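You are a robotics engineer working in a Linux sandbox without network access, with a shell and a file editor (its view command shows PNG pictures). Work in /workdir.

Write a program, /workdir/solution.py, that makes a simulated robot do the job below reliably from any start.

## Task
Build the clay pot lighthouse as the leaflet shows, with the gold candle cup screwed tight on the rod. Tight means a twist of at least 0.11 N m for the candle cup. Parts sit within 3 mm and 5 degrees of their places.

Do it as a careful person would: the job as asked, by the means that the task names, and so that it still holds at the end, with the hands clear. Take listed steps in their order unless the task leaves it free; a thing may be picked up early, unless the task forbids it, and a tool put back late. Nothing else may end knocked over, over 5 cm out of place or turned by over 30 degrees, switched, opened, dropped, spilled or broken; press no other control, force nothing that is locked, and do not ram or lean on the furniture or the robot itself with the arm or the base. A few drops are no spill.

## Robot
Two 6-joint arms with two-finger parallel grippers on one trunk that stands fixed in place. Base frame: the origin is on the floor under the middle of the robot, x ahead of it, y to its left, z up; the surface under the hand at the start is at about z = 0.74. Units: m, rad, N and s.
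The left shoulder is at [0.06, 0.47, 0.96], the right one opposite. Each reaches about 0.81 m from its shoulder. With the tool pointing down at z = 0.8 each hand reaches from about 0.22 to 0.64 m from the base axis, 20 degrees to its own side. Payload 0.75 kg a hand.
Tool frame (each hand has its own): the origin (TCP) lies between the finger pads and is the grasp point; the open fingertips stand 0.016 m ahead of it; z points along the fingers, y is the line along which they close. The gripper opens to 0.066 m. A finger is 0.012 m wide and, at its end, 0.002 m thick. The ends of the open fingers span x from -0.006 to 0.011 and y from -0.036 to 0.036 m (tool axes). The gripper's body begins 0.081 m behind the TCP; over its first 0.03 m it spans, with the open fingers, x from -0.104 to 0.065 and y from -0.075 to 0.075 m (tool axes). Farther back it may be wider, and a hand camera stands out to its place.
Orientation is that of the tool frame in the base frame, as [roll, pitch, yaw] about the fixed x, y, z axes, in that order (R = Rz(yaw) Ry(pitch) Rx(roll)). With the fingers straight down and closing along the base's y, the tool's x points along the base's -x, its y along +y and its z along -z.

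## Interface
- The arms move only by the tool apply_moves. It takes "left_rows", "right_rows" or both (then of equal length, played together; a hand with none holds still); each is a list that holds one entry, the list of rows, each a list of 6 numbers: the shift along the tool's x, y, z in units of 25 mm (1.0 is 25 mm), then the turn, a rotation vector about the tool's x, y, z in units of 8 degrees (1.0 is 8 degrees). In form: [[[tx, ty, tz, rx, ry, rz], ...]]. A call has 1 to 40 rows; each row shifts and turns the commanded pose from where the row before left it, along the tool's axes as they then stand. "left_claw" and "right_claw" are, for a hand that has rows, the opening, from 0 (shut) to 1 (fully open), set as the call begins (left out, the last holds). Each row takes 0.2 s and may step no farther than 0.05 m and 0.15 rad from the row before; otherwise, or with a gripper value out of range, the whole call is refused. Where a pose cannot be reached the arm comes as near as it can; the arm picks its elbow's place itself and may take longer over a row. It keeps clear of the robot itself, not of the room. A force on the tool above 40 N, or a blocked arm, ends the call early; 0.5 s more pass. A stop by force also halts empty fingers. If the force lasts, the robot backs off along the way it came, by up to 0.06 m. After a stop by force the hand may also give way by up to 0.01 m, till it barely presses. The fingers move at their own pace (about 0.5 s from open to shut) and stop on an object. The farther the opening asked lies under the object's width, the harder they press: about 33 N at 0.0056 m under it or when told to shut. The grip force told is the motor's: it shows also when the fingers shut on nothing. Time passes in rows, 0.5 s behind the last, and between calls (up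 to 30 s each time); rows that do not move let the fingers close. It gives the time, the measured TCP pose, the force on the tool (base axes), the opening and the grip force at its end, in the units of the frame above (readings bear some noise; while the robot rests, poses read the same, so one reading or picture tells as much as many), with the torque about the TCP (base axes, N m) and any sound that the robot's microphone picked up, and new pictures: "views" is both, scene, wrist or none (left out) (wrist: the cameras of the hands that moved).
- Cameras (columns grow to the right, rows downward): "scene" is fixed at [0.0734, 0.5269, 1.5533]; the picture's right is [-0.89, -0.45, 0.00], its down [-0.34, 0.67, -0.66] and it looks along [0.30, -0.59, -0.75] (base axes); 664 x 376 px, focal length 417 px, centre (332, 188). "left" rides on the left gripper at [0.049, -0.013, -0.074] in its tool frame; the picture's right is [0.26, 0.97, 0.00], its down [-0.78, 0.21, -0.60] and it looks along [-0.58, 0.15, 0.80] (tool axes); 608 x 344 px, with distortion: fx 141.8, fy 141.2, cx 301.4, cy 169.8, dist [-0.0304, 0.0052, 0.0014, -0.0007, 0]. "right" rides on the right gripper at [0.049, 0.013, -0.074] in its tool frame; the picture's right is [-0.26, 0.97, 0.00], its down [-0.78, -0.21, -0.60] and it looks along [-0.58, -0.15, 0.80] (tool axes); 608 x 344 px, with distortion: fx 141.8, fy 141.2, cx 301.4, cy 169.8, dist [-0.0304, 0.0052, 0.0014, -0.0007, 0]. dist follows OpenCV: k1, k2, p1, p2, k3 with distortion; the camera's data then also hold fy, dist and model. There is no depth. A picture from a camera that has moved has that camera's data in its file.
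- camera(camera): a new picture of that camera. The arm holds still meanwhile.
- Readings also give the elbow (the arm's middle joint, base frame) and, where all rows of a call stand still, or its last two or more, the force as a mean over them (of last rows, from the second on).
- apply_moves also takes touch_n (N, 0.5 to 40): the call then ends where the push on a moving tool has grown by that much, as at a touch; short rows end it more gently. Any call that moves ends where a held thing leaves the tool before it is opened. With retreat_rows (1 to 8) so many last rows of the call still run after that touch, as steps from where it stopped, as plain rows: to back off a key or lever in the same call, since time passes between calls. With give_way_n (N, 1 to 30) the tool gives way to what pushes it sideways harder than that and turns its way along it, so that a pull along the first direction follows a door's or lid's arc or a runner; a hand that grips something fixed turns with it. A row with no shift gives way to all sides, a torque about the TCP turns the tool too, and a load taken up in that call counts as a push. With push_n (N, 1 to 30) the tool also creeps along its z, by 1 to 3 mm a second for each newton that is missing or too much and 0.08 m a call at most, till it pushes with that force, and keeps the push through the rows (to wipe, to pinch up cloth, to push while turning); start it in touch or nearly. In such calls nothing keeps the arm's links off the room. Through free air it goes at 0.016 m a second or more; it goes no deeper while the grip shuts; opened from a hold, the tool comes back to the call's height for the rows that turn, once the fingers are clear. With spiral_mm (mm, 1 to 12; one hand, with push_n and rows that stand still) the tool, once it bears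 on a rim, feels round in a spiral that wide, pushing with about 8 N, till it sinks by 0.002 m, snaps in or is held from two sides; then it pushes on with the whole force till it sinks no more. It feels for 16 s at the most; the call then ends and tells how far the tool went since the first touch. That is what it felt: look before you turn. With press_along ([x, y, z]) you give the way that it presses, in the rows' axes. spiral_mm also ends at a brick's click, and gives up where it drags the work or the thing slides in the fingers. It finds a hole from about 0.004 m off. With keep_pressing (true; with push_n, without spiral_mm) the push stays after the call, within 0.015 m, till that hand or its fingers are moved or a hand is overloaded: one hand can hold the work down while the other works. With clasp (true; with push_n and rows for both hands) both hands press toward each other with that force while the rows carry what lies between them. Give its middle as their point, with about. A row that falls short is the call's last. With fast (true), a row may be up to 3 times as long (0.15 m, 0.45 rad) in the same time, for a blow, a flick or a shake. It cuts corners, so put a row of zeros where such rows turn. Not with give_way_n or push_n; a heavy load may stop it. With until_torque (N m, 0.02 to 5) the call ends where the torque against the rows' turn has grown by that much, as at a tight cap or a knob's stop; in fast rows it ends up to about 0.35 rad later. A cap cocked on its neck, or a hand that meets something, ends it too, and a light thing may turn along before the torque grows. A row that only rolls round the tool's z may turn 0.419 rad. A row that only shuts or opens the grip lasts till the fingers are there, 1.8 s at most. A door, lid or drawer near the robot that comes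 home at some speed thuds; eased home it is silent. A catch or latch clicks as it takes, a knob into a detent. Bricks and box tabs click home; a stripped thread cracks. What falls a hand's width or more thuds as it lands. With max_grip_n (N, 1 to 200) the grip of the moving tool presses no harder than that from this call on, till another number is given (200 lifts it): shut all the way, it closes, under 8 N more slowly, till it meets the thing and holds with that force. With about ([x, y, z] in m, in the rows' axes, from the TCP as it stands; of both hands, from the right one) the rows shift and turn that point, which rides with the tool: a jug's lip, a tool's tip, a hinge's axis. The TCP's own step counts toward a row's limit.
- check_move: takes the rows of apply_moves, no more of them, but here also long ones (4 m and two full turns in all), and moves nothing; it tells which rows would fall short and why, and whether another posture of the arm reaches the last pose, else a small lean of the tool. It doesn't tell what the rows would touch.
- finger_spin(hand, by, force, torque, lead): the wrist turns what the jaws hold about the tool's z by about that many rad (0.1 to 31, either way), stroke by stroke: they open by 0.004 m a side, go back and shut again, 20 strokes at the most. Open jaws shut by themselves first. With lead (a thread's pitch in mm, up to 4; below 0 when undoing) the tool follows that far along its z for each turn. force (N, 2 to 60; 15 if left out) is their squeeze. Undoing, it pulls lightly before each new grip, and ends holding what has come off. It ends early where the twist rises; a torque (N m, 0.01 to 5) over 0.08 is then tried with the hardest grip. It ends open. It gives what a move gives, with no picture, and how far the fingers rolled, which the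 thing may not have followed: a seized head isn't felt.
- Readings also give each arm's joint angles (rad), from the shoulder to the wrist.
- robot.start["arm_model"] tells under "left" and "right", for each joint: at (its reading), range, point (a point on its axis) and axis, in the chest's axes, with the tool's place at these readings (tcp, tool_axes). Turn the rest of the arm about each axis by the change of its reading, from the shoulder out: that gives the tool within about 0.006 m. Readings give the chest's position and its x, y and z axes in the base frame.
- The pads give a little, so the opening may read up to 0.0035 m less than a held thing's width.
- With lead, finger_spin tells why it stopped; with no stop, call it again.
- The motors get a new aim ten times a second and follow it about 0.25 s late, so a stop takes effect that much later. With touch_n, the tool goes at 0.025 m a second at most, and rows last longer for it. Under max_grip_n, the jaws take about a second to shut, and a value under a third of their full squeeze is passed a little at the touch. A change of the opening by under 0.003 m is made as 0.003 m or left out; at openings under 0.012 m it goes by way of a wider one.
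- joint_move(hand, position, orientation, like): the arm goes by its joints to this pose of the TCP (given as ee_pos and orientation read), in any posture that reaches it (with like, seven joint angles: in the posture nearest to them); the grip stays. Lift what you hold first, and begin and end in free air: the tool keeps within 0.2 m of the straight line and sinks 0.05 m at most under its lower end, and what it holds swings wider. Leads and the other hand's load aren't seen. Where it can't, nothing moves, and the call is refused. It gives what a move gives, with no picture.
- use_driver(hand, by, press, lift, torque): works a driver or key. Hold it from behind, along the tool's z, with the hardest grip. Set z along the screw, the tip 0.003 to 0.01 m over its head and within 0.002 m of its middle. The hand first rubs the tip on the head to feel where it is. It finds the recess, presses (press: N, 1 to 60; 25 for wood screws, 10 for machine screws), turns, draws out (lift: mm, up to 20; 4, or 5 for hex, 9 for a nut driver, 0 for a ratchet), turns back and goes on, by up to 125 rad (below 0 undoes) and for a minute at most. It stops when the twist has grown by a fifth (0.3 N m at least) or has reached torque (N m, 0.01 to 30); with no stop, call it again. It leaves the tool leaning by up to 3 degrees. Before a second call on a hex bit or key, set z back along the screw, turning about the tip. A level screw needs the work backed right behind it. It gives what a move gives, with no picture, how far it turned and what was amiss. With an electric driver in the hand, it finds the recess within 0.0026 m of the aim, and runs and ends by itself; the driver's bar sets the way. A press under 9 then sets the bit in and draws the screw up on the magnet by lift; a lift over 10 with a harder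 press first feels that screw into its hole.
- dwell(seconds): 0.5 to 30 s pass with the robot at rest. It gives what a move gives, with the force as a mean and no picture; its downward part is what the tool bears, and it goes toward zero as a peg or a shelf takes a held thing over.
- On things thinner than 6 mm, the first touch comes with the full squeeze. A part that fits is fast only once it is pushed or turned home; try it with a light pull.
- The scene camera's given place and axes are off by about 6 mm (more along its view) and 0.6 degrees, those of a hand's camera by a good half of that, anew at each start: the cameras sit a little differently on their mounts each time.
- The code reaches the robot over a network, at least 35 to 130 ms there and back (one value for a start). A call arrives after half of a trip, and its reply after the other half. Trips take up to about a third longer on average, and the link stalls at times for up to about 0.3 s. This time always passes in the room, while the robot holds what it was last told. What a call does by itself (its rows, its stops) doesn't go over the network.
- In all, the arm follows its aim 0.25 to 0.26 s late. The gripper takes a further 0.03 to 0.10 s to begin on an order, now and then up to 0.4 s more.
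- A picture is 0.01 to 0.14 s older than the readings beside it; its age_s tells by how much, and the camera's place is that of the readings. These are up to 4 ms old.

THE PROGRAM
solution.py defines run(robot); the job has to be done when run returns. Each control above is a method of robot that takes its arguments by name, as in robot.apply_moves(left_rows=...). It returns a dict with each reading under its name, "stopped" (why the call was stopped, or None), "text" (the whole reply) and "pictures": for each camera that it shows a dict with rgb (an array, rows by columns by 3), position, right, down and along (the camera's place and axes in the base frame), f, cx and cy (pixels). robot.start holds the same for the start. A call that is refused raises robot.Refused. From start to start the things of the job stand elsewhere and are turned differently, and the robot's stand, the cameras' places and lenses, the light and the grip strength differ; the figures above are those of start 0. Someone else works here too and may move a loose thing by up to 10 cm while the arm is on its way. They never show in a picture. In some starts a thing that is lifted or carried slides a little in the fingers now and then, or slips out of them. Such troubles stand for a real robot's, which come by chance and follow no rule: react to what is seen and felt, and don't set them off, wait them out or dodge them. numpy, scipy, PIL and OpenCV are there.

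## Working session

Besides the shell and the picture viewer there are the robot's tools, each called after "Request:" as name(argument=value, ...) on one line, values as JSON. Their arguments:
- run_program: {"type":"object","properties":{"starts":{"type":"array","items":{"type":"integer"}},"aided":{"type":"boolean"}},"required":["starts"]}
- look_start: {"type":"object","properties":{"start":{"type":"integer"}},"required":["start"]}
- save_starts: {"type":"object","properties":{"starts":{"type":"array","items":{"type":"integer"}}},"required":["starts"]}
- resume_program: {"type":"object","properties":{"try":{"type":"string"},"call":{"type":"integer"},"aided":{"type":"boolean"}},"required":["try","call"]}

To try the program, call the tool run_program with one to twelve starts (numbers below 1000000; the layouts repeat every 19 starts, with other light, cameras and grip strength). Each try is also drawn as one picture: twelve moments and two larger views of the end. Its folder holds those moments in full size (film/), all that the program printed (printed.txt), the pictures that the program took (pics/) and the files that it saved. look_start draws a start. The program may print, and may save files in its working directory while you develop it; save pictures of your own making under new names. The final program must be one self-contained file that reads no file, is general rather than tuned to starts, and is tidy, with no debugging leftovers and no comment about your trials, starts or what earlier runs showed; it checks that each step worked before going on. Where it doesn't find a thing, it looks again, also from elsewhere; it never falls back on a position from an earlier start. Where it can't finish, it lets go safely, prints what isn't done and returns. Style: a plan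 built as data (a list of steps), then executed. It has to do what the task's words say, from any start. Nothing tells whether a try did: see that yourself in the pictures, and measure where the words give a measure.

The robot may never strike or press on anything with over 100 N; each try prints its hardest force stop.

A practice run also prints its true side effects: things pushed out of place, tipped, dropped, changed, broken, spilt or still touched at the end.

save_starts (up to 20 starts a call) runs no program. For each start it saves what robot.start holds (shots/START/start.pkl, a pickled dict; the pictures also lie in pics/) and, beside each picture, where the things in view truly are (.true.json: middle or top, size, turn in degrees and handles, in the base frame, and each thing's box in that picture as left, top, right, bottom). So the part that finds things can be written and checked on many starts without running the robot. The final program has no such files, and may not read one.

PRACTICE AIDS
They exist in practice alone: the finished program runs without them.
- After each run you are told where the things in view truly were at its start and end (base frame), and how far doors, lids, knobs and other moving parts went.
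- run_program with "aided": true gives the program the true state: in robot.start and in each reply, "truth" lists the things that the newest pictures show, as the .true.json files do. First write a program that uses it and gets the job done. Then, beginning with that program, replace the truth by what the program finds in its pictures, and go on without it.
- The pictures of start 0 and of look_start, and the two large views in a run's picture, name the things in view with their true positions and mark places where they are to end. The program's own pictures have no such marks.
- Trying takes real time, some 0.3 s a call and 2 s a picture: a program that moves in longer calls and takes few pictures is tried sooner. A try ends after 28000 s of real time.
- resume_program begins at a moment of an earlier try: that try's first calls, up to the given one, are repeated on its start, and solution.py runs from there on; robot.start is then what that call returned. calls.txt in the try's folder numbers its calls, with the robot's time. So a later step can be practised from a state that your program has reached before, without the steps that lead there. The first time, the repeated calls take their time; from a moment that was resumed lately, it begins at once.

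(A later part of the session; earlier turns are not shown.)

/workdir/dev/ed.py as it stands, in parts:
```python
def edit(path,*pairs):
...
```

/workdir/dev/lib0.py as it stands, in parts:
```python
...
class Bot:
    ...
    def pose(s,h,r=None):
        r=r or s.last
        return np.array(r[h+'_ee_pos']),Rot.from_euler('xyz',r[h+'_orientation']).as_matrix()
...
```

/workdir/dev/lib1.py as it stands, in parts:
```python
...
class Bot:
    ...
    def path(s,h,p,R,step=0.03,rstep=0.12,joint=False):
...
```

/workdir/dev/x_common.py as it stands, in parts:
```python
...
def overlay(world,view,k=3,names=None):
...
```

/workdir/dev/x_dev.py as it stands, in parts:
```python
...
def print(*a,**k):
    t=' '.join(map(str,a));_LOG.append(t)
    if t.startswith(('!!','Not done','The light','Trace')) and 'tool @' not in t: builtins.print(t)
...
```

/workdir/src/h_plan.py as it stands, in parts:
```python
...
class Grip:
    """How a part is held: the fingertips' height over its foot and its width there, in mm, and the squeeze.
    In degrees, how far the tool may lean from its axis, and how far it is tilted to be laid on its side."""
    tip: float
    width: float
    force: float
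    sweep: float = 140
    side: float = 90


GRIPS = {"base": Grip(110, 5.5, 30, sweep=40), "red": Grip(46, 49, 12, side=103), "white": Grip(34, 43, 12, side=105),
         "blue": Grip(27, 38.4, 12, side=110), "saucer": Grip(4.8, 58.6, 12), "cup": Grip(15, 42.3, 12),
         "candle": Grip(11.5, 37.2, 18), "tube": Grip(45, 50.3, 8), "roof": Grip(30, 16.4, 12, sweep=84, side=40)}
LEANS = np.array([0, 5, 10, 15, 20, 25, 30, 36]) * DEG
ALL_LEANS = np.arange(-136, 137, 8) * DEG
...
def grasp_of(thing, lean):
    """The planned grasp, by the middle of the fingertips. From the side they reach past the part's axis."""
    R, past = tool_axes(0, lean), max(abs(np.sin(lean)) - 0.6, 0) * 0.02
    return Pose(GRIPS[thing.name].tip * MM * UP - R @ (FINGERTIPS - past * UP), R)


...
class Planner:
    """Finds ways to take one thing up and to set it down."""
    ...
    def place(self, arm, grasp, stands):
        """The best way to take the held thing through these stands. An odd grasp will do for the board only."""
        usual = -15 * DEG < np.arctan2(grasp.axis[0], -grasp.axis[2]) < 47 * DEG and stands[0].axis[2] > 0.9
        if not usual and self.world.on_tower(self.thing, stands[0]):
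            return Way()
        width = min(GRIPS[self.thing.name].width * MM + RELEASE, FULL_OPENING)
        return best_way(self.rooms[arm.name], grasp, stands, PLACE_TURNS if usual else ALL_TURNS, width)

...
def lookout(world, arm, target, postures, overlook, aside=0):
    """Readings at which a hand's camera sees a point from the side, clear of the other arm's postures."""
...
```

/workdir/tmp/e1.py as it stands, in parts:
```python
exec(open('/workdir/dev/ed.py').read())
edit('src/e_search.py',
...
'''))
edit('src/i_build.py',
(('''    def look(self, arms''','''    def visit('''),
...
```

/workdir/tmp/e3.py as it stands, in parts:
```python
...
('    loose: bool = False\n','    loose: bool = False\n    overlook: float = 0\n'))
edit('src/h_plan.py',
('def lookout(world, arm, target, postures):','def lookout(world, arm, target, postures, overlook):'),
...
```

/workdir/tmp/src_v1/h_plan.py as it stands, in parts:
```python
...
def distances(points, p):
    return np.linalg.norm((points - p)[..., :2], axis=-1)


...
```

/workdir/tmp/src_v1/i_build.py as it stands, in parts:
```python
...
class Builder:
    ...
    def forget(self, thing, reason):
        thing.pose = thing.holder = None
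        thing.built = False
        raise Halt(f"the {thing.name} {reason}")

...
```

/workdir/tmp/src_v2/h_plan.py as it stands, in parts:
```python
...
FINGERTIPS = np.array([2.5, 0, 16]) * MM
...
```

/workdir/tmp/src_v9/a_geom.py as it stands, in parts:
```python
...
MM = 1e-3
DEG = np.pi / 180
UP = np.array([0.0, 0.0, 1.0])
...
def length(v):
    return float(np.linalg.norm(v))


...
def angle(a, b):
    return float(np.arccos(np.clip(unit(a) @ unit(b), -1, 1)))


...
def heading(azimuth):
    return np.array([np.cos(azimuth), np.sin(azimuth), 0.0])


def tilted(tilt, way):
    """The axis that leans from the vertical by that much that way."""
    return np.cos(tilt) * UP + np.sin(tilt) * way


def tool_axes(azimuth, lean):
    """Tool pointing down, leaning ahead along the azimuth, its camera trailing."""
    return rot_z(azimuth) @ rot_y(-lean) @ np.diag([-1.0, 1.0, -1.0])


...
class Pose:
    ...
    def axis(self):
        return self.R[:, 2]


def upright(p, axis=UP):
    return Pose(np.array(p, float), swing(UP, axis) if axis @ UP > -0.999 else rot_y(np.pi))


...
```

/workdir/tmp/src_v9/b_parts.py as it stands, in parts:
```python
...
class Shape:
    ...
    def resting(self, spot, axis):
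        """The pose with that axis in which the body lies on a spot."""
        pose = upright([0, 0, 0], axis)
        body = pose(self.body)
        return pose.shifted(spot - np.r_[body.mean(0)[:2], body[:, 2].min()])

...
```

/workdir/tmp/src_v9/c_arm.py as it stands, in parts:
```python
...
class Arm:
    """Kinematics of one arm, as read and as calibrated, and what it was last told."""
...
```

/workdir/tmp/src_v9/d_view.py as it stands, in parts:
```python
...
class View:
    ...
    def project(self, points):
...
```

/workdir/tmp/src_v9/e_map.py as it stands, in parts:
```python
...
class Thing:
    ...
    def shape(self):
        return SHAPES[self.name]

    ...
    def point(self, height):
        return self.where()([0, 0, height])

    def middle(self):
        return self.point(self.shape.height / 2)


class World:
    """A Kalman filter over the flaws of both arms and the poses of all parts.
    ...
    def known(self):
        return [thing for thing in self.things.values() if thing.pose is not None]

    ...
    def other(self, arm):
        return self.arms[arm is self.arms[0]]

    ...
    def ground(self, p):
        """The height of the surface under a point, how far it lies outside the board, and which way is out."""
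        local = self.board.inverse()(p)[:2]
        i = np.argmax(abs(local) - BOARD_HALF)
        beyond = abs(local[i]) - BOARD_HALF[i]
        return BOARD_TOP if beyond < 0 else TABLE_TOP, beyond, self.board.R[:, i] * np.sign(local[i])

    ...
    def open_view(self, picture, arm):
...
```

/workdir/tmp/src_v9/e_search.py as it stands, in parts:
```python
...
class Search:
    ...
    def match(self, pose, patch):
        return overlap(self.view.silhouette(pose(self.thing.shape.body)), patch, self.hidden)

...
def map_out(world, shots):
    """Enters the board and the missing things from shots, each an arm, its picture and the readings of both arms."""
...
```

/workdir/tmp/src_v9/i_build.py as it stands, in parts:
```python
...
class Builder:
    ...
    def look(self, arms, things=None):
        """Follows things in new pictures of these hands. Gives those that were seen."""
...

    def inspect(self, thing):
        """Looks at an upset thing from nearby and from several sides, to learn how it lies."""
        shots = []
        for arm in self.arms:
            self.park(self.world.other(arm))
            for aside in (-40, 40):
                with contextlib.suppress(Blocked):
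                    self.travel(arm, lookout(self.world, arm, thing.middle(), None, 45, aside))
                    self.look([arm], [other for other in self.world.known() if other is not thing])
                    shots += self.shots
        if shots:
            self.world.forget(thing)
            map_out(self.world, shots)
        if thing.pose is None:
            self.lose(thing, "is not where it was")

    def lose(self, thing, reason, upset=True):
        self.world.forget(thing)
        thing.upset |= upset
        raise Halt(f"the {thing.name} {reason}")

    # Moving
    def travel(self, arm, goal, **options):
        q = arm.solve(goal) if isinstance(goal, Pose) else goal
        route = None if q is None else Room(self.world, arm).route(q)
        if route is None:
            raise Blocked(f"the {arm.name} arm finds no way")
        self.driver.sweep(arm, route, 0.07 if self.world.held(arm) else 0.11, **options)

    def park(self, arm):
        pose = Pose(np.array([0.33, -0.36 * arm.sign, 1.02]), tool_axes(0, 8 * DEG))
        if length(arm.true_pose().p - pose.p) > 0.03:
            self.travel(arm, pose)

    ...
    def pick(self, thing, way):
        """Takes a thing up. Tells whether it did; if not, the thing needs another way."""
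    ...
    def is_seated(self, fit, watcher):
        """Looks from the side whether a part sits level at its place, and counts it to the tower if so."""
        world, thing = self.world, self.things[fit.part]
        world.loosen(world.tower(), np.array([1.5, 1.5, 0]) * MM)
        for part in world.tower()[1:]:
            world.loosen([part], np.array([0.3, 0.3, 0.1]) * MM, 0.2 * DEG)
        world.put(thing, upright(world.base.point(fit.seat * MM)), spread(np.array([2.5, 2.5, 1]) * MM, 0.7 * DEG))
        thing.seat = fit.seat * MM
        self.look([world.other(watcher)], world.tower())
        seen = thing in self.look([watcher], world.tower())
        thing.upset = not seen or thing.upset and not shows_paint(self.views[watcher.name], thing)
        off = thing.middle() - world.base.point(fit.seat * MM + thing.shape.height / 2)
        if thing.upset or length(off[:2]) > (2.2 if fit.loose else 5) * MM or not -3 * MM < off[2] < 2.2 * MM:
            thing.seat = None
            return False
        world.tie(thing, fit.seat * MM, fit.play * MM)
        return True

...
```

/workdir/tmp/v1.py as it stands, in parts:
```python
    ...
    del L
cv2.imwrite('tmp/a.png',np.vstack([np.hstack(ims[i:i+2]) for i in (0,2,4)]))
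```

```bash
cd /workdir; cat > tmp/f1.py <<'E'
import pickle,sys,numpy as np
L=pickle.load(open(f'runs/{sys.argv[1]}/log.pkl','rb'))
a=sys.argv[2]
for i in range(int(sys.argv[3]),int(sys.argv[4])):
    k,kw,r=L[i]
    T={t['name']:t for t in r.get('truth') or []}
    print(i,k,len(kw.get(a+'_rows',[[]])[0]),{x:y for x,y in kw.items() if 'rows' not in x and x not in('position','like','orientation')},r[a+'_ee_pos'],r[a+'_contact_force'],r[a+'_moment'],r[a+'_width'],r[a+'_joint angles'][-1])
E
python3 tmp/f1.py 037_start204 left 503 518;python3 tmp/f1.py 037_start204 left 535 551; grep "turn t" runs/037_start204/dev.txt | cut -c1-170
```

```text
503 apply_moves 1 {} [0.3532, 0.0592, 0.9334] [2.9, -4.0, 1.5] [0.2, 0.06, 0.01] 0.0658 2.662
504 apply_moves 1 {'views': 'wrist'} [0.3532, 0.0593, 0.9334] [2.1, -3.8, 1.1] [0.14, 0.08, -0.01] 0.0658 2.662
505 apply_moves 1 {} [0.3531, 0.0593, 0.9333] [3.9, -5.5, 0.7] [0.08, 0.0, 0.0] 0.0658 2.662
506 apply_moves 5 {'max_grip_n': 25, 'left_claw': 0.0} [0.3534, 0.0597, 0.9333] [3.6, -6.2, 0.7] [0.12, 0.25, 0.04] 0.0423 2.662
507 apply_moves 2 {} [0.3533, 0.0597, 0.9332] [0.2, 0.2, 1.3] [-0.15, 0.16, 0.03] 0.0423 2.395
508 apply_moves 2 {} [0.3533, 0.0597, 0.9332] [2.5, -3.0, 3.6] [0.2, 0.2, 0.03] 0.0423 2.112
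509 apply_moves 2 {} [0.3532, 0.0597, 0.9331] [-1.8, 4.1, -0.4] [-0.12, 0.09, 0.05] 0.0423 1.834
510 apply_moves 2 {} [0.3531, 0.06, 0.933] [0.7, -1.1, 3.5] [-0.01, 0.14, 0.05] 0.0423 1.555
511 apply_moves 2 {} [0.3526, 0.0596, 0.9329] [-1.7, 1.0, -0.6] [0.13, -0.07, 0.06] 0.0418 1.274
512 apply_moves 2 {} [0.3526, 0.0602, 0.9328] [-2.9, 2.9, 1.6] [-0.01, -0.18, 0.09] 0.0418 0.995
513 apply_moves 2 {} [0.3528, 0.0604, 0.9335] [-0.7, 0.1, 0.7] [0.17, -0.17, -0.08] 0.0418 0.73
514 joint_move 0 {'hand': 'left'} [0.3528, 0.0604, 0.9334] [4.7, -6.8, 4.3] [0.24, 0.14, 0.05] 0.0418 0.73
515 apply_moves 1 {} [0.3528, 0.0604, 0.9334] [4.8, -7.1, 3.5] [0.24, 0.13, 0.04] 0.0418 0.73
516 apply_moves 5 {'left_claw': 1.0} [0.3526, 0.0606, 0.9332] [4.3, -7.1, 1.5] [0.11, 0.12, -0.02] 0.066 0.73
517 apply_moves 7 {'left_claw': 1.0} [0.3518, 0.0612, 0.9845] [-0.4, 1.7, -3.8] [-0.19, -0.09, -0.01] 0.066 0.726
535 apply_moves 5 {'max_grip_n': 25, 'left_claw': 0.0} [0.3529, 0.0645, 0.9304] [0.0, 1.6, 0.0] [-0.1, -0.02, -0.08] 0.0423 2.656
536 apply_moves 2 {} [0.3512, 0.0638, 0.9302] [-2.5, 3.2, 0.4] [-0.08, 0.05, 0.15] 0.0423 2.395
537 apply_moves 0 {'views': 'wrist'} [0.3512, 0.0638, 0.9302] [-1.8, 0.3, 0.9] [0.03, 0.26, 0.15] 0.0423 2.391
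538 apply_moves 1 {} [0.3512, 0.0642, 0.9302] [-1.5, 3.6, 0.7] [-0.09, -0.04, 0.14] 0.0423 2.251
539 apply_moves 0 {'views': 'wrist'} [0.3513, 0.0642, 0.9302] [-0.8, 0.6, 1.5] [0.03, -0.11, 0.15] 0.0423 2.251
540 apply_moves 1 {} [0.3517, 0.0643, 0.9302] [-1.5, 4.5, 0.7] [0.08, -0.17, 0.2] 0.0423 2.117
541 apply_moves 0 {'views': 'wrist'} [0.3522, 0.0643, 0.93] [-2.6, 3.7, 1.8] [0.01, -0.26, 0.21] 0.0423 2.112
542 apply_moves 1 {} [0.3524, 0.064, 0.9299] [-0.9, 2.3, 1.8] [0.11, 0.07, 0.25] 0.0425 1.984
543 apply_moves 0 {'views': 'wrist'} [0.3524, 0.064, 0.9298] [0.0, 1.2, 4.8] [0.21, 0.19, 0.22] 0.0423 1.976
544 apply_moves 1 {} [0.3526, 0.0636, 0.9299] [-5.4, 9.4, 0.9] [-0.44, -0.4, 0.27] 0.0423 1.843
545 apply_moves 0 {'views': 'wrist'} [0.3528, 0.0636, 0.9299] [-5.1, 9.5, 0.4] [-0.44, -0.39, 0.23] 0.0423 1.836
546 apply_moves 1 {} [0.353, 0.0634, 0.9299] [-4.0, 6.4, 2.7] [-0.14, -0.13, 0.34] 0.0423 1.707
547 apply_moves 0 {'views': 'wrist'} [0.3531, 0.0633, 0.9299] [-4.3, 6.6, 2.6] [-0.28, -0.19, 0.3] 0.0423 1.702
548 apply_moves 1 {} [0.3531, 0.0634, 0.9299] [6.7, -8.9, 6.6] [0.22, 0.25, 0.0] 0.0423 1.7
549 apply_moves 5 {'left_claw': 1.0} [0.3524, 0.0641, 0.9288] [5.8, -6.6, 0.7] [0.18, 0.13, -0.04] 0.066 1.7
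550 apply_moves 1 {'views': 'wrist'} [0.3524, 0.0642, 0.9287] [5.0, -6.0, 0.0] [0.16, 0.16, 0.01] 0.066 1.7
    turn t @489 q6 1.25 M 0.06 w 0.0418 tip [-0.2 1.2 166.2] tilt 1.1 est 153.1 | rel 200.0 0.901 base -88.0 [0.354, 0.062] 0
    turn t @537 q6 -2.39 M 0.15 w 0.0423 tip [-2.5 4.0 165.6] tilt 0.1 est 152.3 | rel 29.0 0.901 base -105.0 [0.351, 0.062] 0
    turn t @539 q6 -2.25 M 0.15 w 0.0423 tip [-2.4 4.4 165.6] tilt 0.3 est 152.3 | rel 23.0 0.901 base -107.0 [0.35, 0.063] 0
    turn t @541 q6 -2.11 M 0.21 w 0.0423 tip [-1.5 4.5 165.4] tilt 0.2 est 152.3 | rel 16.0 0.901 base -108.0 [0.351, 0.063] 0
    turn t @543 q6 -1.98 M 0.22 w 0.0423 tip [-1.3 4.2 165.2] tilt 0.2 est 152.3 | rel 15.0 0.901 base -112.0 [0.35, 0.063] 0
    turn t @545 q6 -1.84 M 0.23 w 0.0423 tip [-0.9 3.8 165.3] tilt 0.2 est 152.3 | rel 11.0 0.901 base -116.0 [0.35, 0.063] 0
    turn t @547 q6 -1.70 M 0.30 w 0.0423 tip [-0.6 3.5 165.3] tilt 0.2 est 152.3 | rel 7.0 0.901 base -119.0 [0.35, 0.063] 0
```

```bash
cd /workdir; cat > tmp/f2.py <<'E'
import glob,re,numpy as np,collections
D=collections.defaultdict(list)
Z={'red':-33,'white':11,'blue':47,'saucer':73,'cup':88,'candle':104,'tube':101,'roof':146}
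for f in sorted(glob.glob('runs/0[23]*/dev.txt')):
    if int(f[5:8])<25: continue
    for l in open(f):
        m=re.match(r'  seated (\w+) (\w+) \[(.*?)\] tilt (\S+) upset (\w+) \[(.*?)\] (\d+)',l)
        if m: D[m[2]].append((f[5:-8],m[1]=='True',np.array(m[3].split(),float),float(m[4]),m[5],np.array(m[6].split(),float),int(m[7])))
for n,L in D.items():
    good=[e for e in L if abs(e[5][2]-Z[n])<=1.5 and e[6]<=3 and np.hypot(*e[5][:2])<3]
    z=np.array([e[2][2] for e in good]);xy=np.array([np.hypot(*e[2][:2]) for e in good])
    print(n,len(good),'z',np.round([z.min(),z.mean(),z.max(),z.std()],2),'xy max',xy.max().round(1),'rejected',[(e[0],e[2].tolist(),e[4]) for e in good if not e[1]])
    for e in L:
        if not any(e is g for g in good): print('    ',e[0],e[1],e[2],e[3],e[4],e[5],e[6])
E
python3 tmp/f2.py
```

```text
red 49 z [-0.4   0.37  1.2   0.33] xy max 2.2 rejected []
     031_start119 False [-0.3  1.2  0. ] 0.0 True [ 1.  1. 51.] 42
     031_start119 False [-0.1 -0.  -0. ] 0.0 True [ 1.  1. 51.] 42
     032_start67 False [ 0.9 -3.1 -0.1] 0.1 True [-38. 101. -53.] 0
     032_start67 False [-0.  -0.3  0. ] 0.0 True [-38. 101. -53.] 0
     032_start69 False [ 0.5 -0.9 -0. ] 0.1 True [ 0.  0. 51.] 40
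     032_start69 False [-0.4 -0.2  0. ] 0.1 True [ 0.  0. 51.] 40
     034_start57 False [0.7 7.5 0. ] 0.2 False [  3.  36. -33.] 0
     034_start60 False [-0.3  0.4  0. ] 0.0 True [  9.  -4. -24.] 20
     034_start60 False [ 0.2 -0.1 -0. ] 0.0 True [  9.  -4. -24.] 20
     034_start62 False [-0.3  0.7  0. ] 0.1 True [-15.  80. -43.] 21
     034_start62 False [-0.9 -0.5  0. ] 0.0 True [-15.  80. -43.] 21
     034_start67 False [ 2.1 -2.9  0. ] 0.2 True [-213.  364.  -62.] 103
     034_start67 False [ 0.1  0.3 -0. ] 0.1 True [-213.  364.  -62.] 103
     034_start69 False [-0.  -0.1 -0. ] 0.0 True [ 10.  -6. -22.] 25
     034_start69 False [ 0.7  0.4 -0. ] 0.0 True [ 10.  -6. -22.] 25
white 47 z [0.2  0.59 1.2  0.22] xy max 1.8 rejected []
     032_start60 False [ 0.2 -0.6  0. ] 0.0 True [-203. -258.  -66.] 105
     032_start60 False [ 0.2  0.1 -0. ] 0.1 True [-203. -258.  -66.] 105
     032_start67 False [-0.1 -0.   0. ] 0.1 True [-265.  -97.  -66.] 180
     032_start67 False [-0.2 -0.3 -0. ] 0.1 True [-265.  -97.  -66.] 180
     034_start62 False [ 0.2  0.  -0. ] 0.1 True [ -93. -274.  -58.] 17
     034_start62 False [-0.2 -0.2  0. ] 0.1 True [ -93. -274.  -58.] 17
     034_start67 False [-0.2 -0.1  0. ] 0.1 True [-144. -103.  -57.] 0
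     034_start67 False [ 0.1 -0.2 -0. ] 0.1 True [-144. -103.  -57.] 0
     034_start69 False [ 0.1 -0.1 -0. ] 0.0 True [ 1.  0. 57.] 39
     034_start69 False [ 0.4 -0.   0. ] 0.1 True [ 1.  0. 57.] 39
blue 47 z [-0.4   0.12  0.8   0.29] xy max 1.5 rejected []
     034_start64 False [-0.1  0.1  0. ] 0.2 True [ -1. 157. -60.] 110
     034_start64 False [ 0.2  0.1 -0. ] 0.2 True [ -1. 157. -60.] 110
     034_start67 False [-0.2  0.1 -0. ] 0.1 True [180. 322. -69.] 110
     034_start67 False [ 0.3  0.1 -0. ] 0.1 True [180. 322. -69.] 110
     034_start69 False [-0.1 -0.2  0. ] 0.1 True [ 25. 253. -69.] 110
     034_start69 False [-0.1 -0.1 -0. ] 0.1 True [ 25. 253. -69.] 110
saucer 38 z [0.1  0.71 1.4  0.24] xy max 1.8 rejected []
     032_start69 False [ 0.5 -0.4 -0. ] 0.1 True [-12. -77. -64.] 22
     032_start69 False [ 0.1 -0.2 -0. ] 0.1 True [-12. -77. -64.] 22
     033_start59 False [ 0.3  0.3 -0. ] 0.1 True [ 27. -95. -75.] 0
     033_start59 False [ 0.  -0.5 -0. ] 0.1 True [ 27. -95. -75.] 0
     033_start61 False [ 0.2  0.1 -0. ] 0.1 True [ 79. -43. -75.] 180
     033_start61 False [ 0.3  0.3 -0. ] 0.1 True [ 79. -43. -75.] 180
     033_start66 False [0.1 0.2 0. ] 0.1 True [-53. -58. -65.] 21
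     033_start66 False [0.3 0.3 0. ] 0.1 True [-53. -58. -65.] 21
     033_start68 False [ 0.1 -0.  -0. ] 0.1 True [-47. -62. -64.] 22
     033_start68 False [-0.1 -0.2  0. ] 0.1 True [-47. -62. -64.] 22
     033_start70 False [-0.2 -0.1  0. ] 0.1 True [-44. -44. -62.] 153
     033_start70 False [ 0.2  0.4 -0. ] 0.1 True [-44. -44. -62.] 153
     035_start59 False [-0.1 -0.   0. ] 0.1 True [ -35. -147.  -75.] 0
     035_start59 False [ 0.1  0.  -0. ] 0.1 True [ -35. -147.  -75.] 0
     035_start61 False [ 0.2  0.3 -0. ] 0.0 True [ 20. -58. -60.] 147
     035_start61 False [-0.3 -0.1 -0. ] 0.0 True [ 20. -58. -60.] 147
     035_start66 False [12.1  1.4  1.7] 0.4 True [-44. -58. -64.] 24
     035_start66 False [-0.   0.2  0. ] 0.1 True [-44. -58. -64.] 24
cup 35 z [-0.8  -0.12  0.6   0.28] xy max 3.1 rejected []
     032_start69 False [-1.2 -0.2 -0. ] 0.1 True [-14.   7.  86.] 27
     032_start69 False [-0.2  0.   0. ] 0.1 True [-14.   7.  86.] 27
     033_start64 False [-3.4 -2.5 -3.8] 1.1 False [-80. -55. -70.] 0
     033_start64 False [0.3 0.2 0. ] 0.2 True [-80. -55. -70.] 0
     033_start64 False [ 0.3 -0.2 -0. ] 0.2 True [-80. -55. -70.] 0
     033_start64 False [-0.2 -0.2  0. ] 0.2 True [-80. -55. -70.] 0
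     033_start75 False [-0.2 -0.1 -0. ] 0.1 True [-157.  211.  -79.] 180
     033_start75 False [ 0.2 -0.2  0. ] 0.1 True [-157.  211.  -79.] 180
     033_start75 False [-0.2  0.1  0. ] 0.0 True [-157.  211.  -79.] 180
     033_start75 False [ 0.2 -0.1 -0. ] 0.0 True [-157.  211.  -79.] 180
     035_start59 False [-0.1  0.2  0. ] 0.1 True [-44.  68. -70.] 180
     035_start59 False [-0.   0.1 -0. ] 0.1 True [-44.  68. -70.] 180
     035_start59 False [-2.2  3.4  0. ] 0.7 True [-1.  1. 86.] 180
     035_start59 False [-2.1  2.1 -3.9] 0.2 False [-1.  1. 86.] 180
     035_start59 False [ 0.   0.1 -0. ] 0.0 True [-1.  1. 86.] 180
     035_start59 False [-2.3  2.  -4.3] 0.5 False [-1.  1. 86.] 180
     035_start59 False [-1.9 -4.1 -4.3] 0.1 False [-1.  1. 86.] 180
     035_start68 False [-0.2  0.   0. ] 0.2 True [210. 167. -65.] 51
     035_start68 False [-0.3 -0.2 -0. ] 0.2 True [210. 167. -65.] 51
     035_start70 False [ 0.  -0.1  0. ] 0.1 True [ 88.  33. -70.] 0
     035_start70 False [ 0.1 -0.1 -0. ] 0.1 True [ 88.  33. -70.] 0
candle 38 z [-0.2   0.51  1.4   0.49] xy max 4.6 rejected []
     032_start69 False [-0.1 -0.2  0. ] 0.1 True [-28. -82. -65.] 0
     032_start69 False [-0.2 -0.1  0. ] 0.1 True [-28. -82. -65.] 0
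     033_start59 False [ 0.3 -0.5 -0. ] 0.2 True [  36. -118.  -62.] 90
     033_start59 False [-0.2  0.   0. ] 0.2 True [  36. -118.  -62.] 90
     035_start64 False [-0. -0. -0.] 0.2 True [-65.  78. -65.] 0
     035_start64 False [-0.1 -0.2 -0. ] 0.2 True [-65.  78. -65.] 0
     035_start70 False [-0.2 -0.1 -0. ] 0.4 True [ -69. -229.  -65.] 0
     035_start70 False [-0.1 -0.2 -0. ] 0.4 True [ -69. -229.  -65.] 0
     037_start213 False [-1.  -1.2  2.7] 1.7 False [  0.   0. 107.] 12
tube 33 z [-0.1   0.48  1.1   0.28] xy max 1.4 rejected []
     032_start69 False [ 0.1 -0.2 -0. ] 0.1 True [-104.  160.  -55.] 90
     032_start69 False [-0.2  0.2  0. ] 0.1 True [-104.  160.  -55.] 90
     033_start59 False [0.2 0.1 0. ] 0.2 True [ 13.  98. -51.] 0
     033_start59 False [ 0.1 -0.1  0. ] 0.2 True [ 13.  98. -51.] 0
     035_start64 False [-0.1  0.   0. ] 0.2 True [-71. -89. -55.] 90
     035_start64 False [-0.1 -0.1  0. ] 0.2 True [-71. -89. -55.] 90
     035_start66 False [-0.   0.4 -0. ] 0.1 True [-158.   90.  -55.] 90
     035_start66 False [-0.1 -0.1 -0. ] 0.1 True [-158.   90.  -55.] 90
     035_start68 False [ 0.2 -0.4  0. ] 0.1 True [ 81. 132. -55.] 90
     035_start68 False [-0.1  0.1 -0. ] 0.2 True [ 81. 132. -55.] 90
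     035_start68 True [0.2 0.4 0.5] 0.3 False [  0.   0. 101.] 180
roof 34 z [-1.4   0.06  1.4   0.78] xy max 7.6 rejected [('025_start39', [5.2, 5.5, 0.4], 'False'), ('025_start56', [2.9, -0.2, 0.5], 'False')]
     032_start69 False [-0.1 -0.1 -0. ] 0.2 True [  34. -231.  -60.] 0
     032_start69 False [-0.2 -0.2 -0. ] 0.2 True [  34. -231.  -60.] 0
     033_start59 False [-0.  -0.6  0. ] 0.2 True [-117. -207.  -60.] 0
     033_start59 False [ 0.1 -0.3  0. ] 0.2 True [-117. -207.  -60.] 0
     035_start61 False [-0.2  0.3  0. ] 0.3 True [ -77. -161.  -64.] 128
     035_start61 False [-0.1 -0.1 -0. ] 0.3 True [ -77. -161.  -64.] 128
     035_start66 False [-0.1  0.1  0. ] 0.1 True [  49. -168.  -64.] 128
     035_start66 False [-0.2 -0.1 -0. ] 0.1 True [  49. -168.  -64.] 128
     035_start68 False [-0.2 -0.   0. ] 0.2 True [ 188. -265.  -60.] 0
     035_start68 False [-0.2 -0.1 -0. ] 0.2 True [ 188. -265.  -60.] 0
```

```bash
cd /workdir; cat > tmp/f3.py <<'E'
import glob,re,numpy as np,collections
D=collections.defaultdict(list)
for f in sorted(glob.glob('runs/0[23]*/dev.txt')):
    if int(f[5:8])<25: continue
    L=[l for l in open(f) if not l.startswith('   look')]
    for i,l in enumerate(L):
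        if l.startswith('   dip') and ' vs base est' in L[i+1]:
            j=max(k for k in range(i) if ' vs base est' in L[k])
            P=r'\s+(\w+) vs base est \[(.*?)\] true \[(.*?)\] tilt (\S+)/(\d+) inhand \[(.*?)\] \[(.*?)\]'
            a,b=re.match(P,L[j]),re.match(P,L[i+1])
            ch=np.linalg.norm(np.array(a[7].split(),float)-np.array(b[7].split(),float))
            nxt=next(x for x in L[i+2:] if x.startswith(('   dip','   rel','!!')) or ' vs base est' in x)
            seat=next((x for x in L[i+2:] if x.startswith(('  seated','!!'))),'')
            D[a[1]].append((float(b[4]),int(b[5]),round(ch,1),float(a[4]),f[5:-8],l.split()[1],nxt.split()[0],seat.split()[1]))
for n,L in D.items():
    L.sort(reverse=True);print(n,len(L))
    for e in L[:6]: print('   ',*e)
E
python3 tmp/f3.py
```

```text
red 49
    5.7 7 5.9 1.9 025_start52 True dip True
    4.7 5 3.3 1.0 025_start40 True dip True
    3.4 4 2.7 0.9 037_start219 True dip True
    2.4 2 0.9 1.1 037_start213 True dip True
    2.0 2 1.2 0.8 035_start64 True dip True
    2.0 2 0.8 0.2 033_start59 True dip True
white 47
    7.0 9 6.0 0.7 035_start70 True dip True
    4.7 6 3.6 1.1 033_start61 True dip True
    4.5 5 3.9 1.5 025_start42 True dip True
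    4.5 5 3.0 0.5 035_start68 True dip True
    4.1 4 3.2 0.5 025_start41 True dip True
    3.9 4 3.0 0.6 037_start220 True dip True
blue 45
    4.4 5 3.2 0.3 025_start38 True dip True
    3.6 4 2.6 0.6 031_start120 True dip True
    3.4 3 1.9 0.2 037_start220 True dip True
    3.2 3 2.0 0.7 037_start216 True dip True
    3.1 4 2.3 0.8 034_start64 True dip True
    2.8 3 0.9 0.7 037_start214 True dip True
saucer 37
    7.0 9 6.3 0.9 037_start216 True dip True
    6.7 8 8.4 0.1 025_start38 True dip True
    2.4 2 0.5 1.2 035_start61 True dip True
    2.2 2 0.2 1.4 031_start118 True dip True
    1.8 2 0.7 0.7 032_start69 True dip True
    1.8 1 0.2 1.4 031_start120 True dip True
cup 34
    3.3 4 3.8 0.4 025_start50 True dip True
    3.1 0 2.6 0.3 025_start44 True dip True
    2.1 3 2.1 0.7 031_start118 True dip True
    2.1 0 1.2 1.0 025_start41 True dip True
    1.9 0 1.4 0.6 025_start54 True dip True
    1.7 0 1.8 1.4 037_start222 True dip True
candle 38
    6.6 11 4.9 0.4 037_start213 True dip False
    6.3 10 7.0 0.6 033_start59 False dip True
    4.8 7 4.7 1.3 035_start64 False dip True
    3.9 8 4.0 1.2 031_start118 False dip True
    3.9 2 0.8 2.1 025_start44 True dip True
    3.5 3 2.3 2.1 035_start61 True dip True
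tube 34
    3.5 2 1.0 1.6 025_start56 True dip True
    3.1 4 2.3 0.8 035_start66 True dip True
    2.9 1 1.7 0.6 025_start50 True dip True
    2.2 1 0.6 0.4 025_start54 True dip True
    2.1 1 0.6 0.5 025_start44 True dip True
    1.8 1 0.3 0.4 037_start220 True dip True
roof 32
    5.9 6 3.7 1.6 025_start40 True roof True
    4.3 5 2.4 1.3 035_start64 True roof True
    2.8 2 1.7 0.5 037_start214 True roof True
    2.8 2 0.2 1.4 037_start221 True roof True
    2.8 1 0.4 1.4 031_start118 True release True
    2.7 2 2.4 1.0 025_start39 True roof True
```

```bash
cd /workdir; cat > tmp/f4.py <<'E'
import glob,re,os,collections
C=collections.Counter();n=0;tr=0
for d in sorted(glob.glob('runs/0*')):
    f=d+'/dev.txt' if os.path.exists(d+'/dev.txt') else d+'/printed.txt'
    if not os.path.exists(f): continue
    L=[l for l in open(f) if l.startswith('Could not') and ('stopped in row' in l and 'left the tool' in l or 'slipped' in l)]
    n+=1;tr+=bool(L)
    if L: print(d[5:],[re.sub(r'Could not |: stopped in| hand\).*|\n','',l)[-28:] for l in L])
print(n,tr)
E
python3 tmp/f4.py; grep -A4 "pick blue" runs/037_start21[58]/dev.txt | cut -c1-170 | head -24
```

```text
023_start4 ['t on the saucer row 6 (right']
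024_start0 ['over the candle row 7 (right', 'oof on the tube row 9 (right']
024_start1 ['t on the red pot row 6 (left']
024_start14 ['oof on the tube row 6 (right']
025_start56 ['oof on the tube row 1 (right']
030_start131 [' on the red pot row 18 (left']
031_start119 [' on the red pot row 36 (left']
033_start75 ['t on the red pot row 7 (left']
035_start61 [' on the blue pot row 5 (left', 'w the cup tight row 2 (right']
035_start64 ['on the blue pot row 10 (left']
035_start68 ['over the candle row 3 (right']
036_start207 ['over the candle row 11 (left']
036_start208 ['t on the red pot row 9 (left', 'e cup on the rod row 9 (left', 'of on the tube row 10 (right']
037_start215 ['on the blue pot row 10 (left']
037_start218 ['on the blue pot row 6 (right']
037_start221 ['on the blue pot row 10 (left', 'on the blue pot row 16 (left', 'oof on the tube row 7 (right']
125 16
runs/037_start215/dev.txt:  pick blue left lean 15 lam 15 tool 15 tilt 0 q [ 0.779  0.803  1.253 -0.005  0.758 -0.016] score 1.97 @176
runs/037_start215/dev.txt-   look 181 approach l:blu+0.93 l:cup+0.90 l:red+0.88
runs/037_start215/dev.txt-    trim 1x [2.7 -2.3 2.0] -> [-0.2 -0.0 1.8]
runs/037_start215/dev.txt-   look 184 pick l:blu+0.93 l:cup+0.88
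runs/037_start215/dev.txt-    trim 4x [-0.8 1.0 -2.3] -> [-0.1 0.3 -0.0]
--
runs/037_start215/dev.txt:  pick blue left lean 15 lam 15 tool 15 tilt 0 q [ 0.789  0.819  1.222 -0.008  0.774 -0.013] score 1.95 @212
runs/037_start215/dev.txt-   look 217 approach l:blu+0.93 l:cup+0.87 l:red+0.85 l:bas+0.93
runs/037_start215/dev.txt-    trim 2x [1.1 -1.9 1.4] -> [0.1 -0.8 2.7]
runs/037_start215/dev.txt-   look 221 pick l:blu+0.93 l:cup+0.92
runs/037_start215/dev.txt-    trim 2x [-1.2 0.9 -0.8] -> [-0.7 0.6 -0.6]
--
runs/037_start218/dev.txt:  pick blue right lean 20 lam 20 tool 20 tilt 0 q [ 1.095  0.835  1.209 -0.01   0.727  0.023] score 1.88 @197
runs/037_start218/dev.txt-   look 202 approach r:blu+0.95 r:cup+0.95
runs/037_start218/dev.txt-    trim 1x [0.3 1.1 1.4] -> [0.1 -0.5 1.2]
runs/037_start218/dev.txt-   look 205 pick r:blu+0.95 r:cup+0.95
runs/037_start218/dev.txt-    trim 4x [-1.2 -2.8 -4.9] -> [-0.4 0.5 -0.6]
--
runs/037_start218/dev.txt:  pick blue right lean 20 lam 20 tool 20 tilt 0 q [ 1.097  0.832  1.216 -0.004  0.727  0.016] score 1.89 @233
runs/037_start218/dev.txt-   look 236 approach r:blu+0.93 r:cup+0.95
runs/037_start218/dev.txt-    trim 1x [0.4 1.0 1.1] -> [0.4 0.6 1.2]
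runs/037_start218/dev.txt-   look 239 pick r:blu+0.95 r:cup+0.92
runs/037_start218/dev.txt-    trim 8x [-1.7 -1.1 -3.5] -> [-0.7 -1.3 -1.3]
```

```bash
cd /workdir; cat dev/load.py; ls runs/*/inspect*.pkl | wc -l; cat > dev/t_insp.py <<'E'
# replays saved inspections: t_insp.py [pattern]
import glob,pickle,sys,types,time
src=''.join(open(f).read() for f in sorted(glob.glob('src/*.py')))
exec(compile(src,'all','exec'));exec(open('dev/x_common.py').read())
def world_of(st,now):
    arms=[]
    for n,(f,m,aim,l,sh),(q,w) in zip(('left','right'),st['arms'],now):
        a=Arm.__new__(Arm);a.name=n;a.sign=1 if n=='right' else -1;a.shoulder=sh;a.flaws=f.copy();a.mount=Pose(*m);a.aim=Pose(*aim);a.slack=a.burden=0;a.q=q;a.width=w;arms.append(a)
    W=World(arms);W.cov=st['cov'].copy();W.board=Pose(*st['board'])
    for n,(p,h,bu,u) in st['things'].items():
        t=W.things[n];t.pose,t.seat,t.upset=(None if p is None else Pose(*p)),bu,u;t.holder=next((a for a in arms if a.name==h),None)
    return W
def load(f):
    name,st,shots,now=pickle.load(open(f,'rb'));W=world_of(st,now);A={a.name:a for a in W.arms}
    return W,W.things[name],[(A[a],p,r) for a,p,r in shots],st['T'].get(name)
def views_of(W,shots):
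    out=[]
    for eye,p,rs in shots:
        for a,r in zip(W.arms,rs): a.q,a.width=r
        out.append(W.open_view(p,eye))
    return out
def crops(W,shots,t,p,k=5,h=26):
    out=[]
    for v in views_of(W,shots):
        x,y=v.project(np.array(p)).astype(int);x=np.clip(x,h,607-h);y=np.clip(y,h,343-h)
        raw=cv2.resize(v.raw[:,:,::-1].astype('u1'),None,fx=k,fy=k,interpolation=cv2.INTER_CUBIC)
        out.append(np.vstack([im[(y-h)*k:(y+h)*k,(x-h)*k:(x+h)*k] for im in (raw,overlay(W,v,k,[t.name]))]))
    while len(out)<4: out.append(out[0]*0)
    return np.hstack(out)
if __name__=='__main__':
    bad=0;n=0
    for f in sorted(glob.glob('runs/*/inspect*.pkl')):
        if len(sys.argv)>1 and not any(a in f for a in sys.argv[1:]): continue
        W,t,shots,T=load(f);map_out(W,shots);n+=1
        tilt=t.pose and angle(t.pose.axis,UP)/DEG;d=t.pose and length(t.middle()-T['centre'])*1e3
        ok=t.pose is not None and d<12 and (abs(tilt-T['tilt'])<8 or t.name=='tube' and abs(180-tilt-T['tilt'])<8);bad+=not ok
        if not ok or len(sys.argv)>1: print(f[5:],t.name,len(shots),'true',T['centre'],T['tilt'],'est',t.pose and f'{t.middle()} {tilt:.0f}',flush=True)
    print(n,'bad',bad)
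E
time OMP_NUM_THREADS=1 python3 dev/t_insp.py
```

```text
import glob
for f in sorted(glob.glob('/workdir/src/*.py'))+['/workdir/dev/x_common.py']: exec(compile(open(f).read(),f,'exec'))
53
035_start59/inspect326.pkl cup 4 true [0.376, -0.003, 0.76] 180 est [ 0.372 -0.004  0.759] 0
035_start59/inspect495.pkl cup 4 true [0.483, 0.031, 0.76] 0 est None
035_start61/inspect221.pkl saucer 4 true [0.451, -0.16, 0.77] 147 est [ 0.444 -0.164  0.765] 160
035_start61/inspect283.pkl saucer 4 true [0.451, -0.16, 0.77] 147 est [ 0.442 -0.166  0.768] 33
035_start61/inspect803.pkl candle 2 true [0.262, -0.043, 0.768] 90 est None
035_start66/inspect958.pkl roof 4 true [0.509, -0.283, 0.766] 128 est None
035_start68/inspect321.pkl cup 4 true [0.57, 0.22, 0.765] 51 est [0.569 0.219 0.765] 32
035_start70/inspect315.pkl cup 4 true [0.435, 0.073, 0.76] 0 est [0.432 0.072 0.764] 10
53 bad 8
real	1m44.135s
user	1m40.384s
sys	0m1.150s
```

```bash
cd /workdir; cat > tmp/f5.py <<'E'
import sys;sys.path.insert(0,'dev')
from t_insp import *
out=[]
for f in sys.argv[1:]:
    W,t,shots,T=load(f'runs/{f}.pkl');map_out(W,shots);im=crops(W,shots,t,T['centre'],3,30);cv2.putText(im,f[4:],(3,14),0,.5,(0,0,255),1);out.append(im)
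while len(out)%2: out.append(out[0]*0)
cv2.imwrite('tmp/a.png',np.vstack([np.hstack(out[i:i+2]) for i in range(0,len(out),2)]))
E
OMP_NUM_THREADS=1 python3 tmp/f5.py 035_start59/inspect326 035_start59/inspect495 035_start61/inspect221 035_start61/inspect803 035_start66/inspect958 035_start68/inspect321
```

```text
(no output)
```

View /workdir/tmp/a.png

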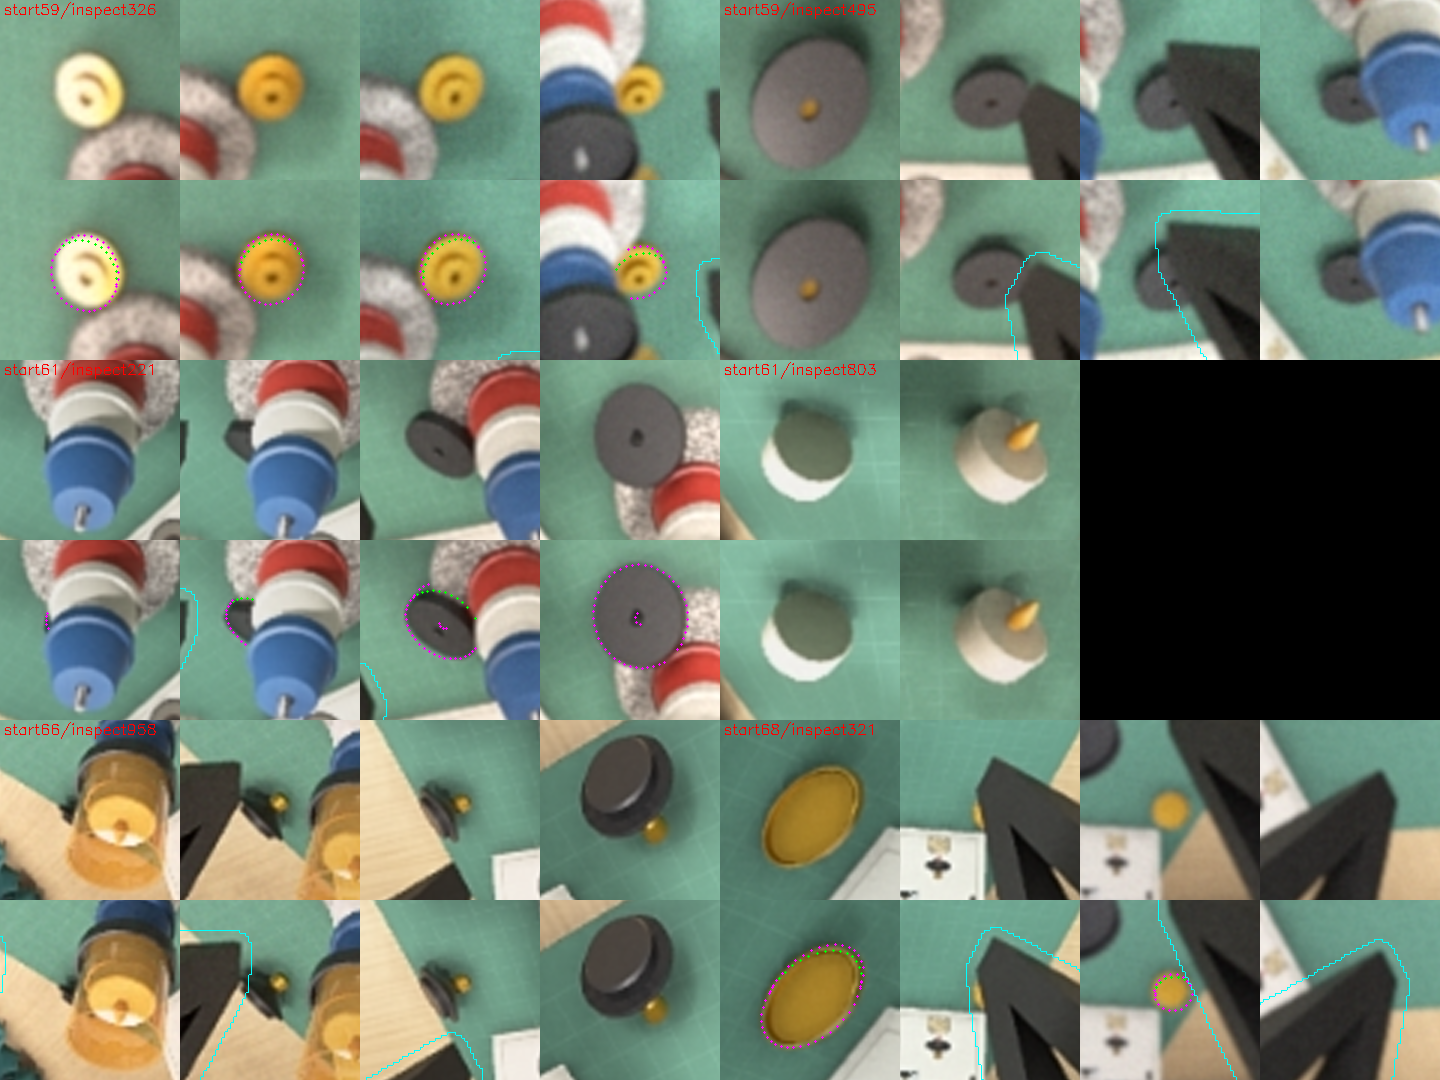

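```bash
cd /workdir; cat > dev/t_roof.py <<'E'
import sys;sys.path.insert(0,'dev')
from t_insp import *
name=sys.argv[1];tilt=float(sys.argv[2])
W,t,shots,T=load('runs/035_start66/inspect958.pkl');t=W.things[name]
rng=np.random.default_rng(0);res=[]
for k in range(int(sys.argv[3])):
    while True:
        p=np.array([rng.uniform(.28,.56),rng.uniform(-.33,.25),0])
        if distances(p,W.base.pose.p)>.1: break
    p[2]=W.ground(p)[0];az=rng.uniform(0,2*np.pi)
    t.pose=t.shape.resting(p,tilted(tilt*DEG,heading(az)));t.upset=True;t.seat=None
    P=Planner(W,t);st=[upright(W.base.point(.2057)),upright(W.base.point(.25))]
    picks=P.picks(t.pose,True);pick,place=P.aside(st,())
    res.append((bool(picks),pick is not None))
    if len(sys.argv)>4: print(p[:2],round(az/DEG),len(picks),pick and (pick.arm.name,round(np.arctan2(pick.grasp.axis[0],-pick.grasp.axis[2])/DEG),round(pick.score,2),round(angle(place.axis,UP)/DEG)),flush=True)
print('picks, whole:',np.mean(res,0))
E
export OMP_NUM_THREADS=1; time python3 dev/t_roof.py roof 128 24
cat > tmp/e7.py <<'E'
exec(open('dev/ed.py').read())
edit('src/h_plan.py',
('''    In degrees, how far the tool may lean from its axis, and how far it is tilted to be laid on its side."""
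''','''    In degrees, how far the tool may lean from its axis, and how far it is tilted to be laid on its side.
    From the side it is held higher by the rise, in mm."""
'''),
('''    side: float = 90
''','''    side: float = 90
    rise: float = 0
'''),
('''"tube": Grip(45, 50.3, 8), "roof": Grip(30, 16.4, 12, sweep=84, side=40)}''','''"tube": Grip(45, 50.3, 8),
         "roof": Grip(30, 16.4, 12, sweep=108, side=58, rise=5)}'''),
('''    R, past = tool_axes(0, lean), max(abs(np.sin(lean)) - 0.6, 0) * 0.02
    return Pose(GRIPS[thing.name].tip * MM * UP - R @ (FINGERTIPS - past * UP), R)
''','''    grip, R, sideways = GRIPS[thing.name], tool_axes(0, lean), max(abs(np.sin(lean)) - 0.6, 0) / 0.4
    height, past = grip.tip + sideways * grip.rise, sideways * min(0.22 * grip.width, 8)
    return Pose(height * MM * UP - R @ (FINGERTIPS - past * MM * UP), R)
'''))
edit('src/i_build.py',
(('''    def inspect(self, thing):''','''    def lose(self'''),'''    def inspect(self, thing):
        """Looks at an upset thing from nearby and from several sides to learn how it lies;
        once more if it turns up away from where it was sought."""
        for _ in range(2):
            shots, target = [], thing.middle()
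            for arm in self.arms:
                self.park(self.world.other(arm))
                for aside in (-40, 40):
                    with contextlib.suppress(Blocked):
                        self.travel(arm, lookout(self.world, arm, target, None, 45, aside))
                        self.look([arm], [other for other in self.world.known() if other is not thing])
                        shots += self.shots
            if shots:
                self.world.forget(thing)
                map_out(self.world, shots)
            if thing.pose is None:
                self.lose(thing, "is not where it was")
            if length(thing.middle() - target) < 0.05:
                return

'''),
("not -3 * MM < off[2] < 2.2 * MM","not -3 * MM < off[2] < 1.8 * MM"))
E
python3 tmp/e7.py; grep -n -A3 "def lose" src/i_build.py; time python3 dev/t_roof.py roof 128 24 v
```

```text
picks, whole: [0.167 0.167]
114:    def lose(self, thing, reason, upset=True):
115-        self.world.forget(thing)
116-        thing.upset |= upset
117-        raise Halt(f"the {thing.name} {reason}")
[ 0.291 -0.32 ] 293 4 ('right', -104, np.float64(1.17), 58)
[0.536 0.022] 263 0 None
[0.432 0.212] 294 0 None
[0.281 0.167] 12 4 ('left', 104, np.float64(1.27), 58)
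[ 0.484 -0.228] 311 5 ('right', 104, np.float64(1.09), 58)
[ 0.398 -0.314] 45 0 None
[0.468 0.045] 222 4 ('right', -96, np.float64(1.14), 58)
[0.387 0.248] 353 0 None
[0.472 0.047] 248 0 None
[ 0.389 -0.252] 260 3 ('right', -104, np.float64(0.63), 58)
[0.416 0.186] 336 2 ('left', 104, np.float64(1.2), 58)
[0.38  0.001] 116 1 ('left', -104, np.float64(1.06), 58)
[0.39  0.186] 82 4 ('left', -104, np.float64(0.94), 58)
[ 0.454 -0.281] 300 5 ('right', 104, np.float64(1.2), 58)
Still running in the background as job /tmp/bash_jobs.1000/5a1a42f0b2bc (pid 3622).
real	5m38.478s
user	5m37.625s
sys	0m0.033s
```

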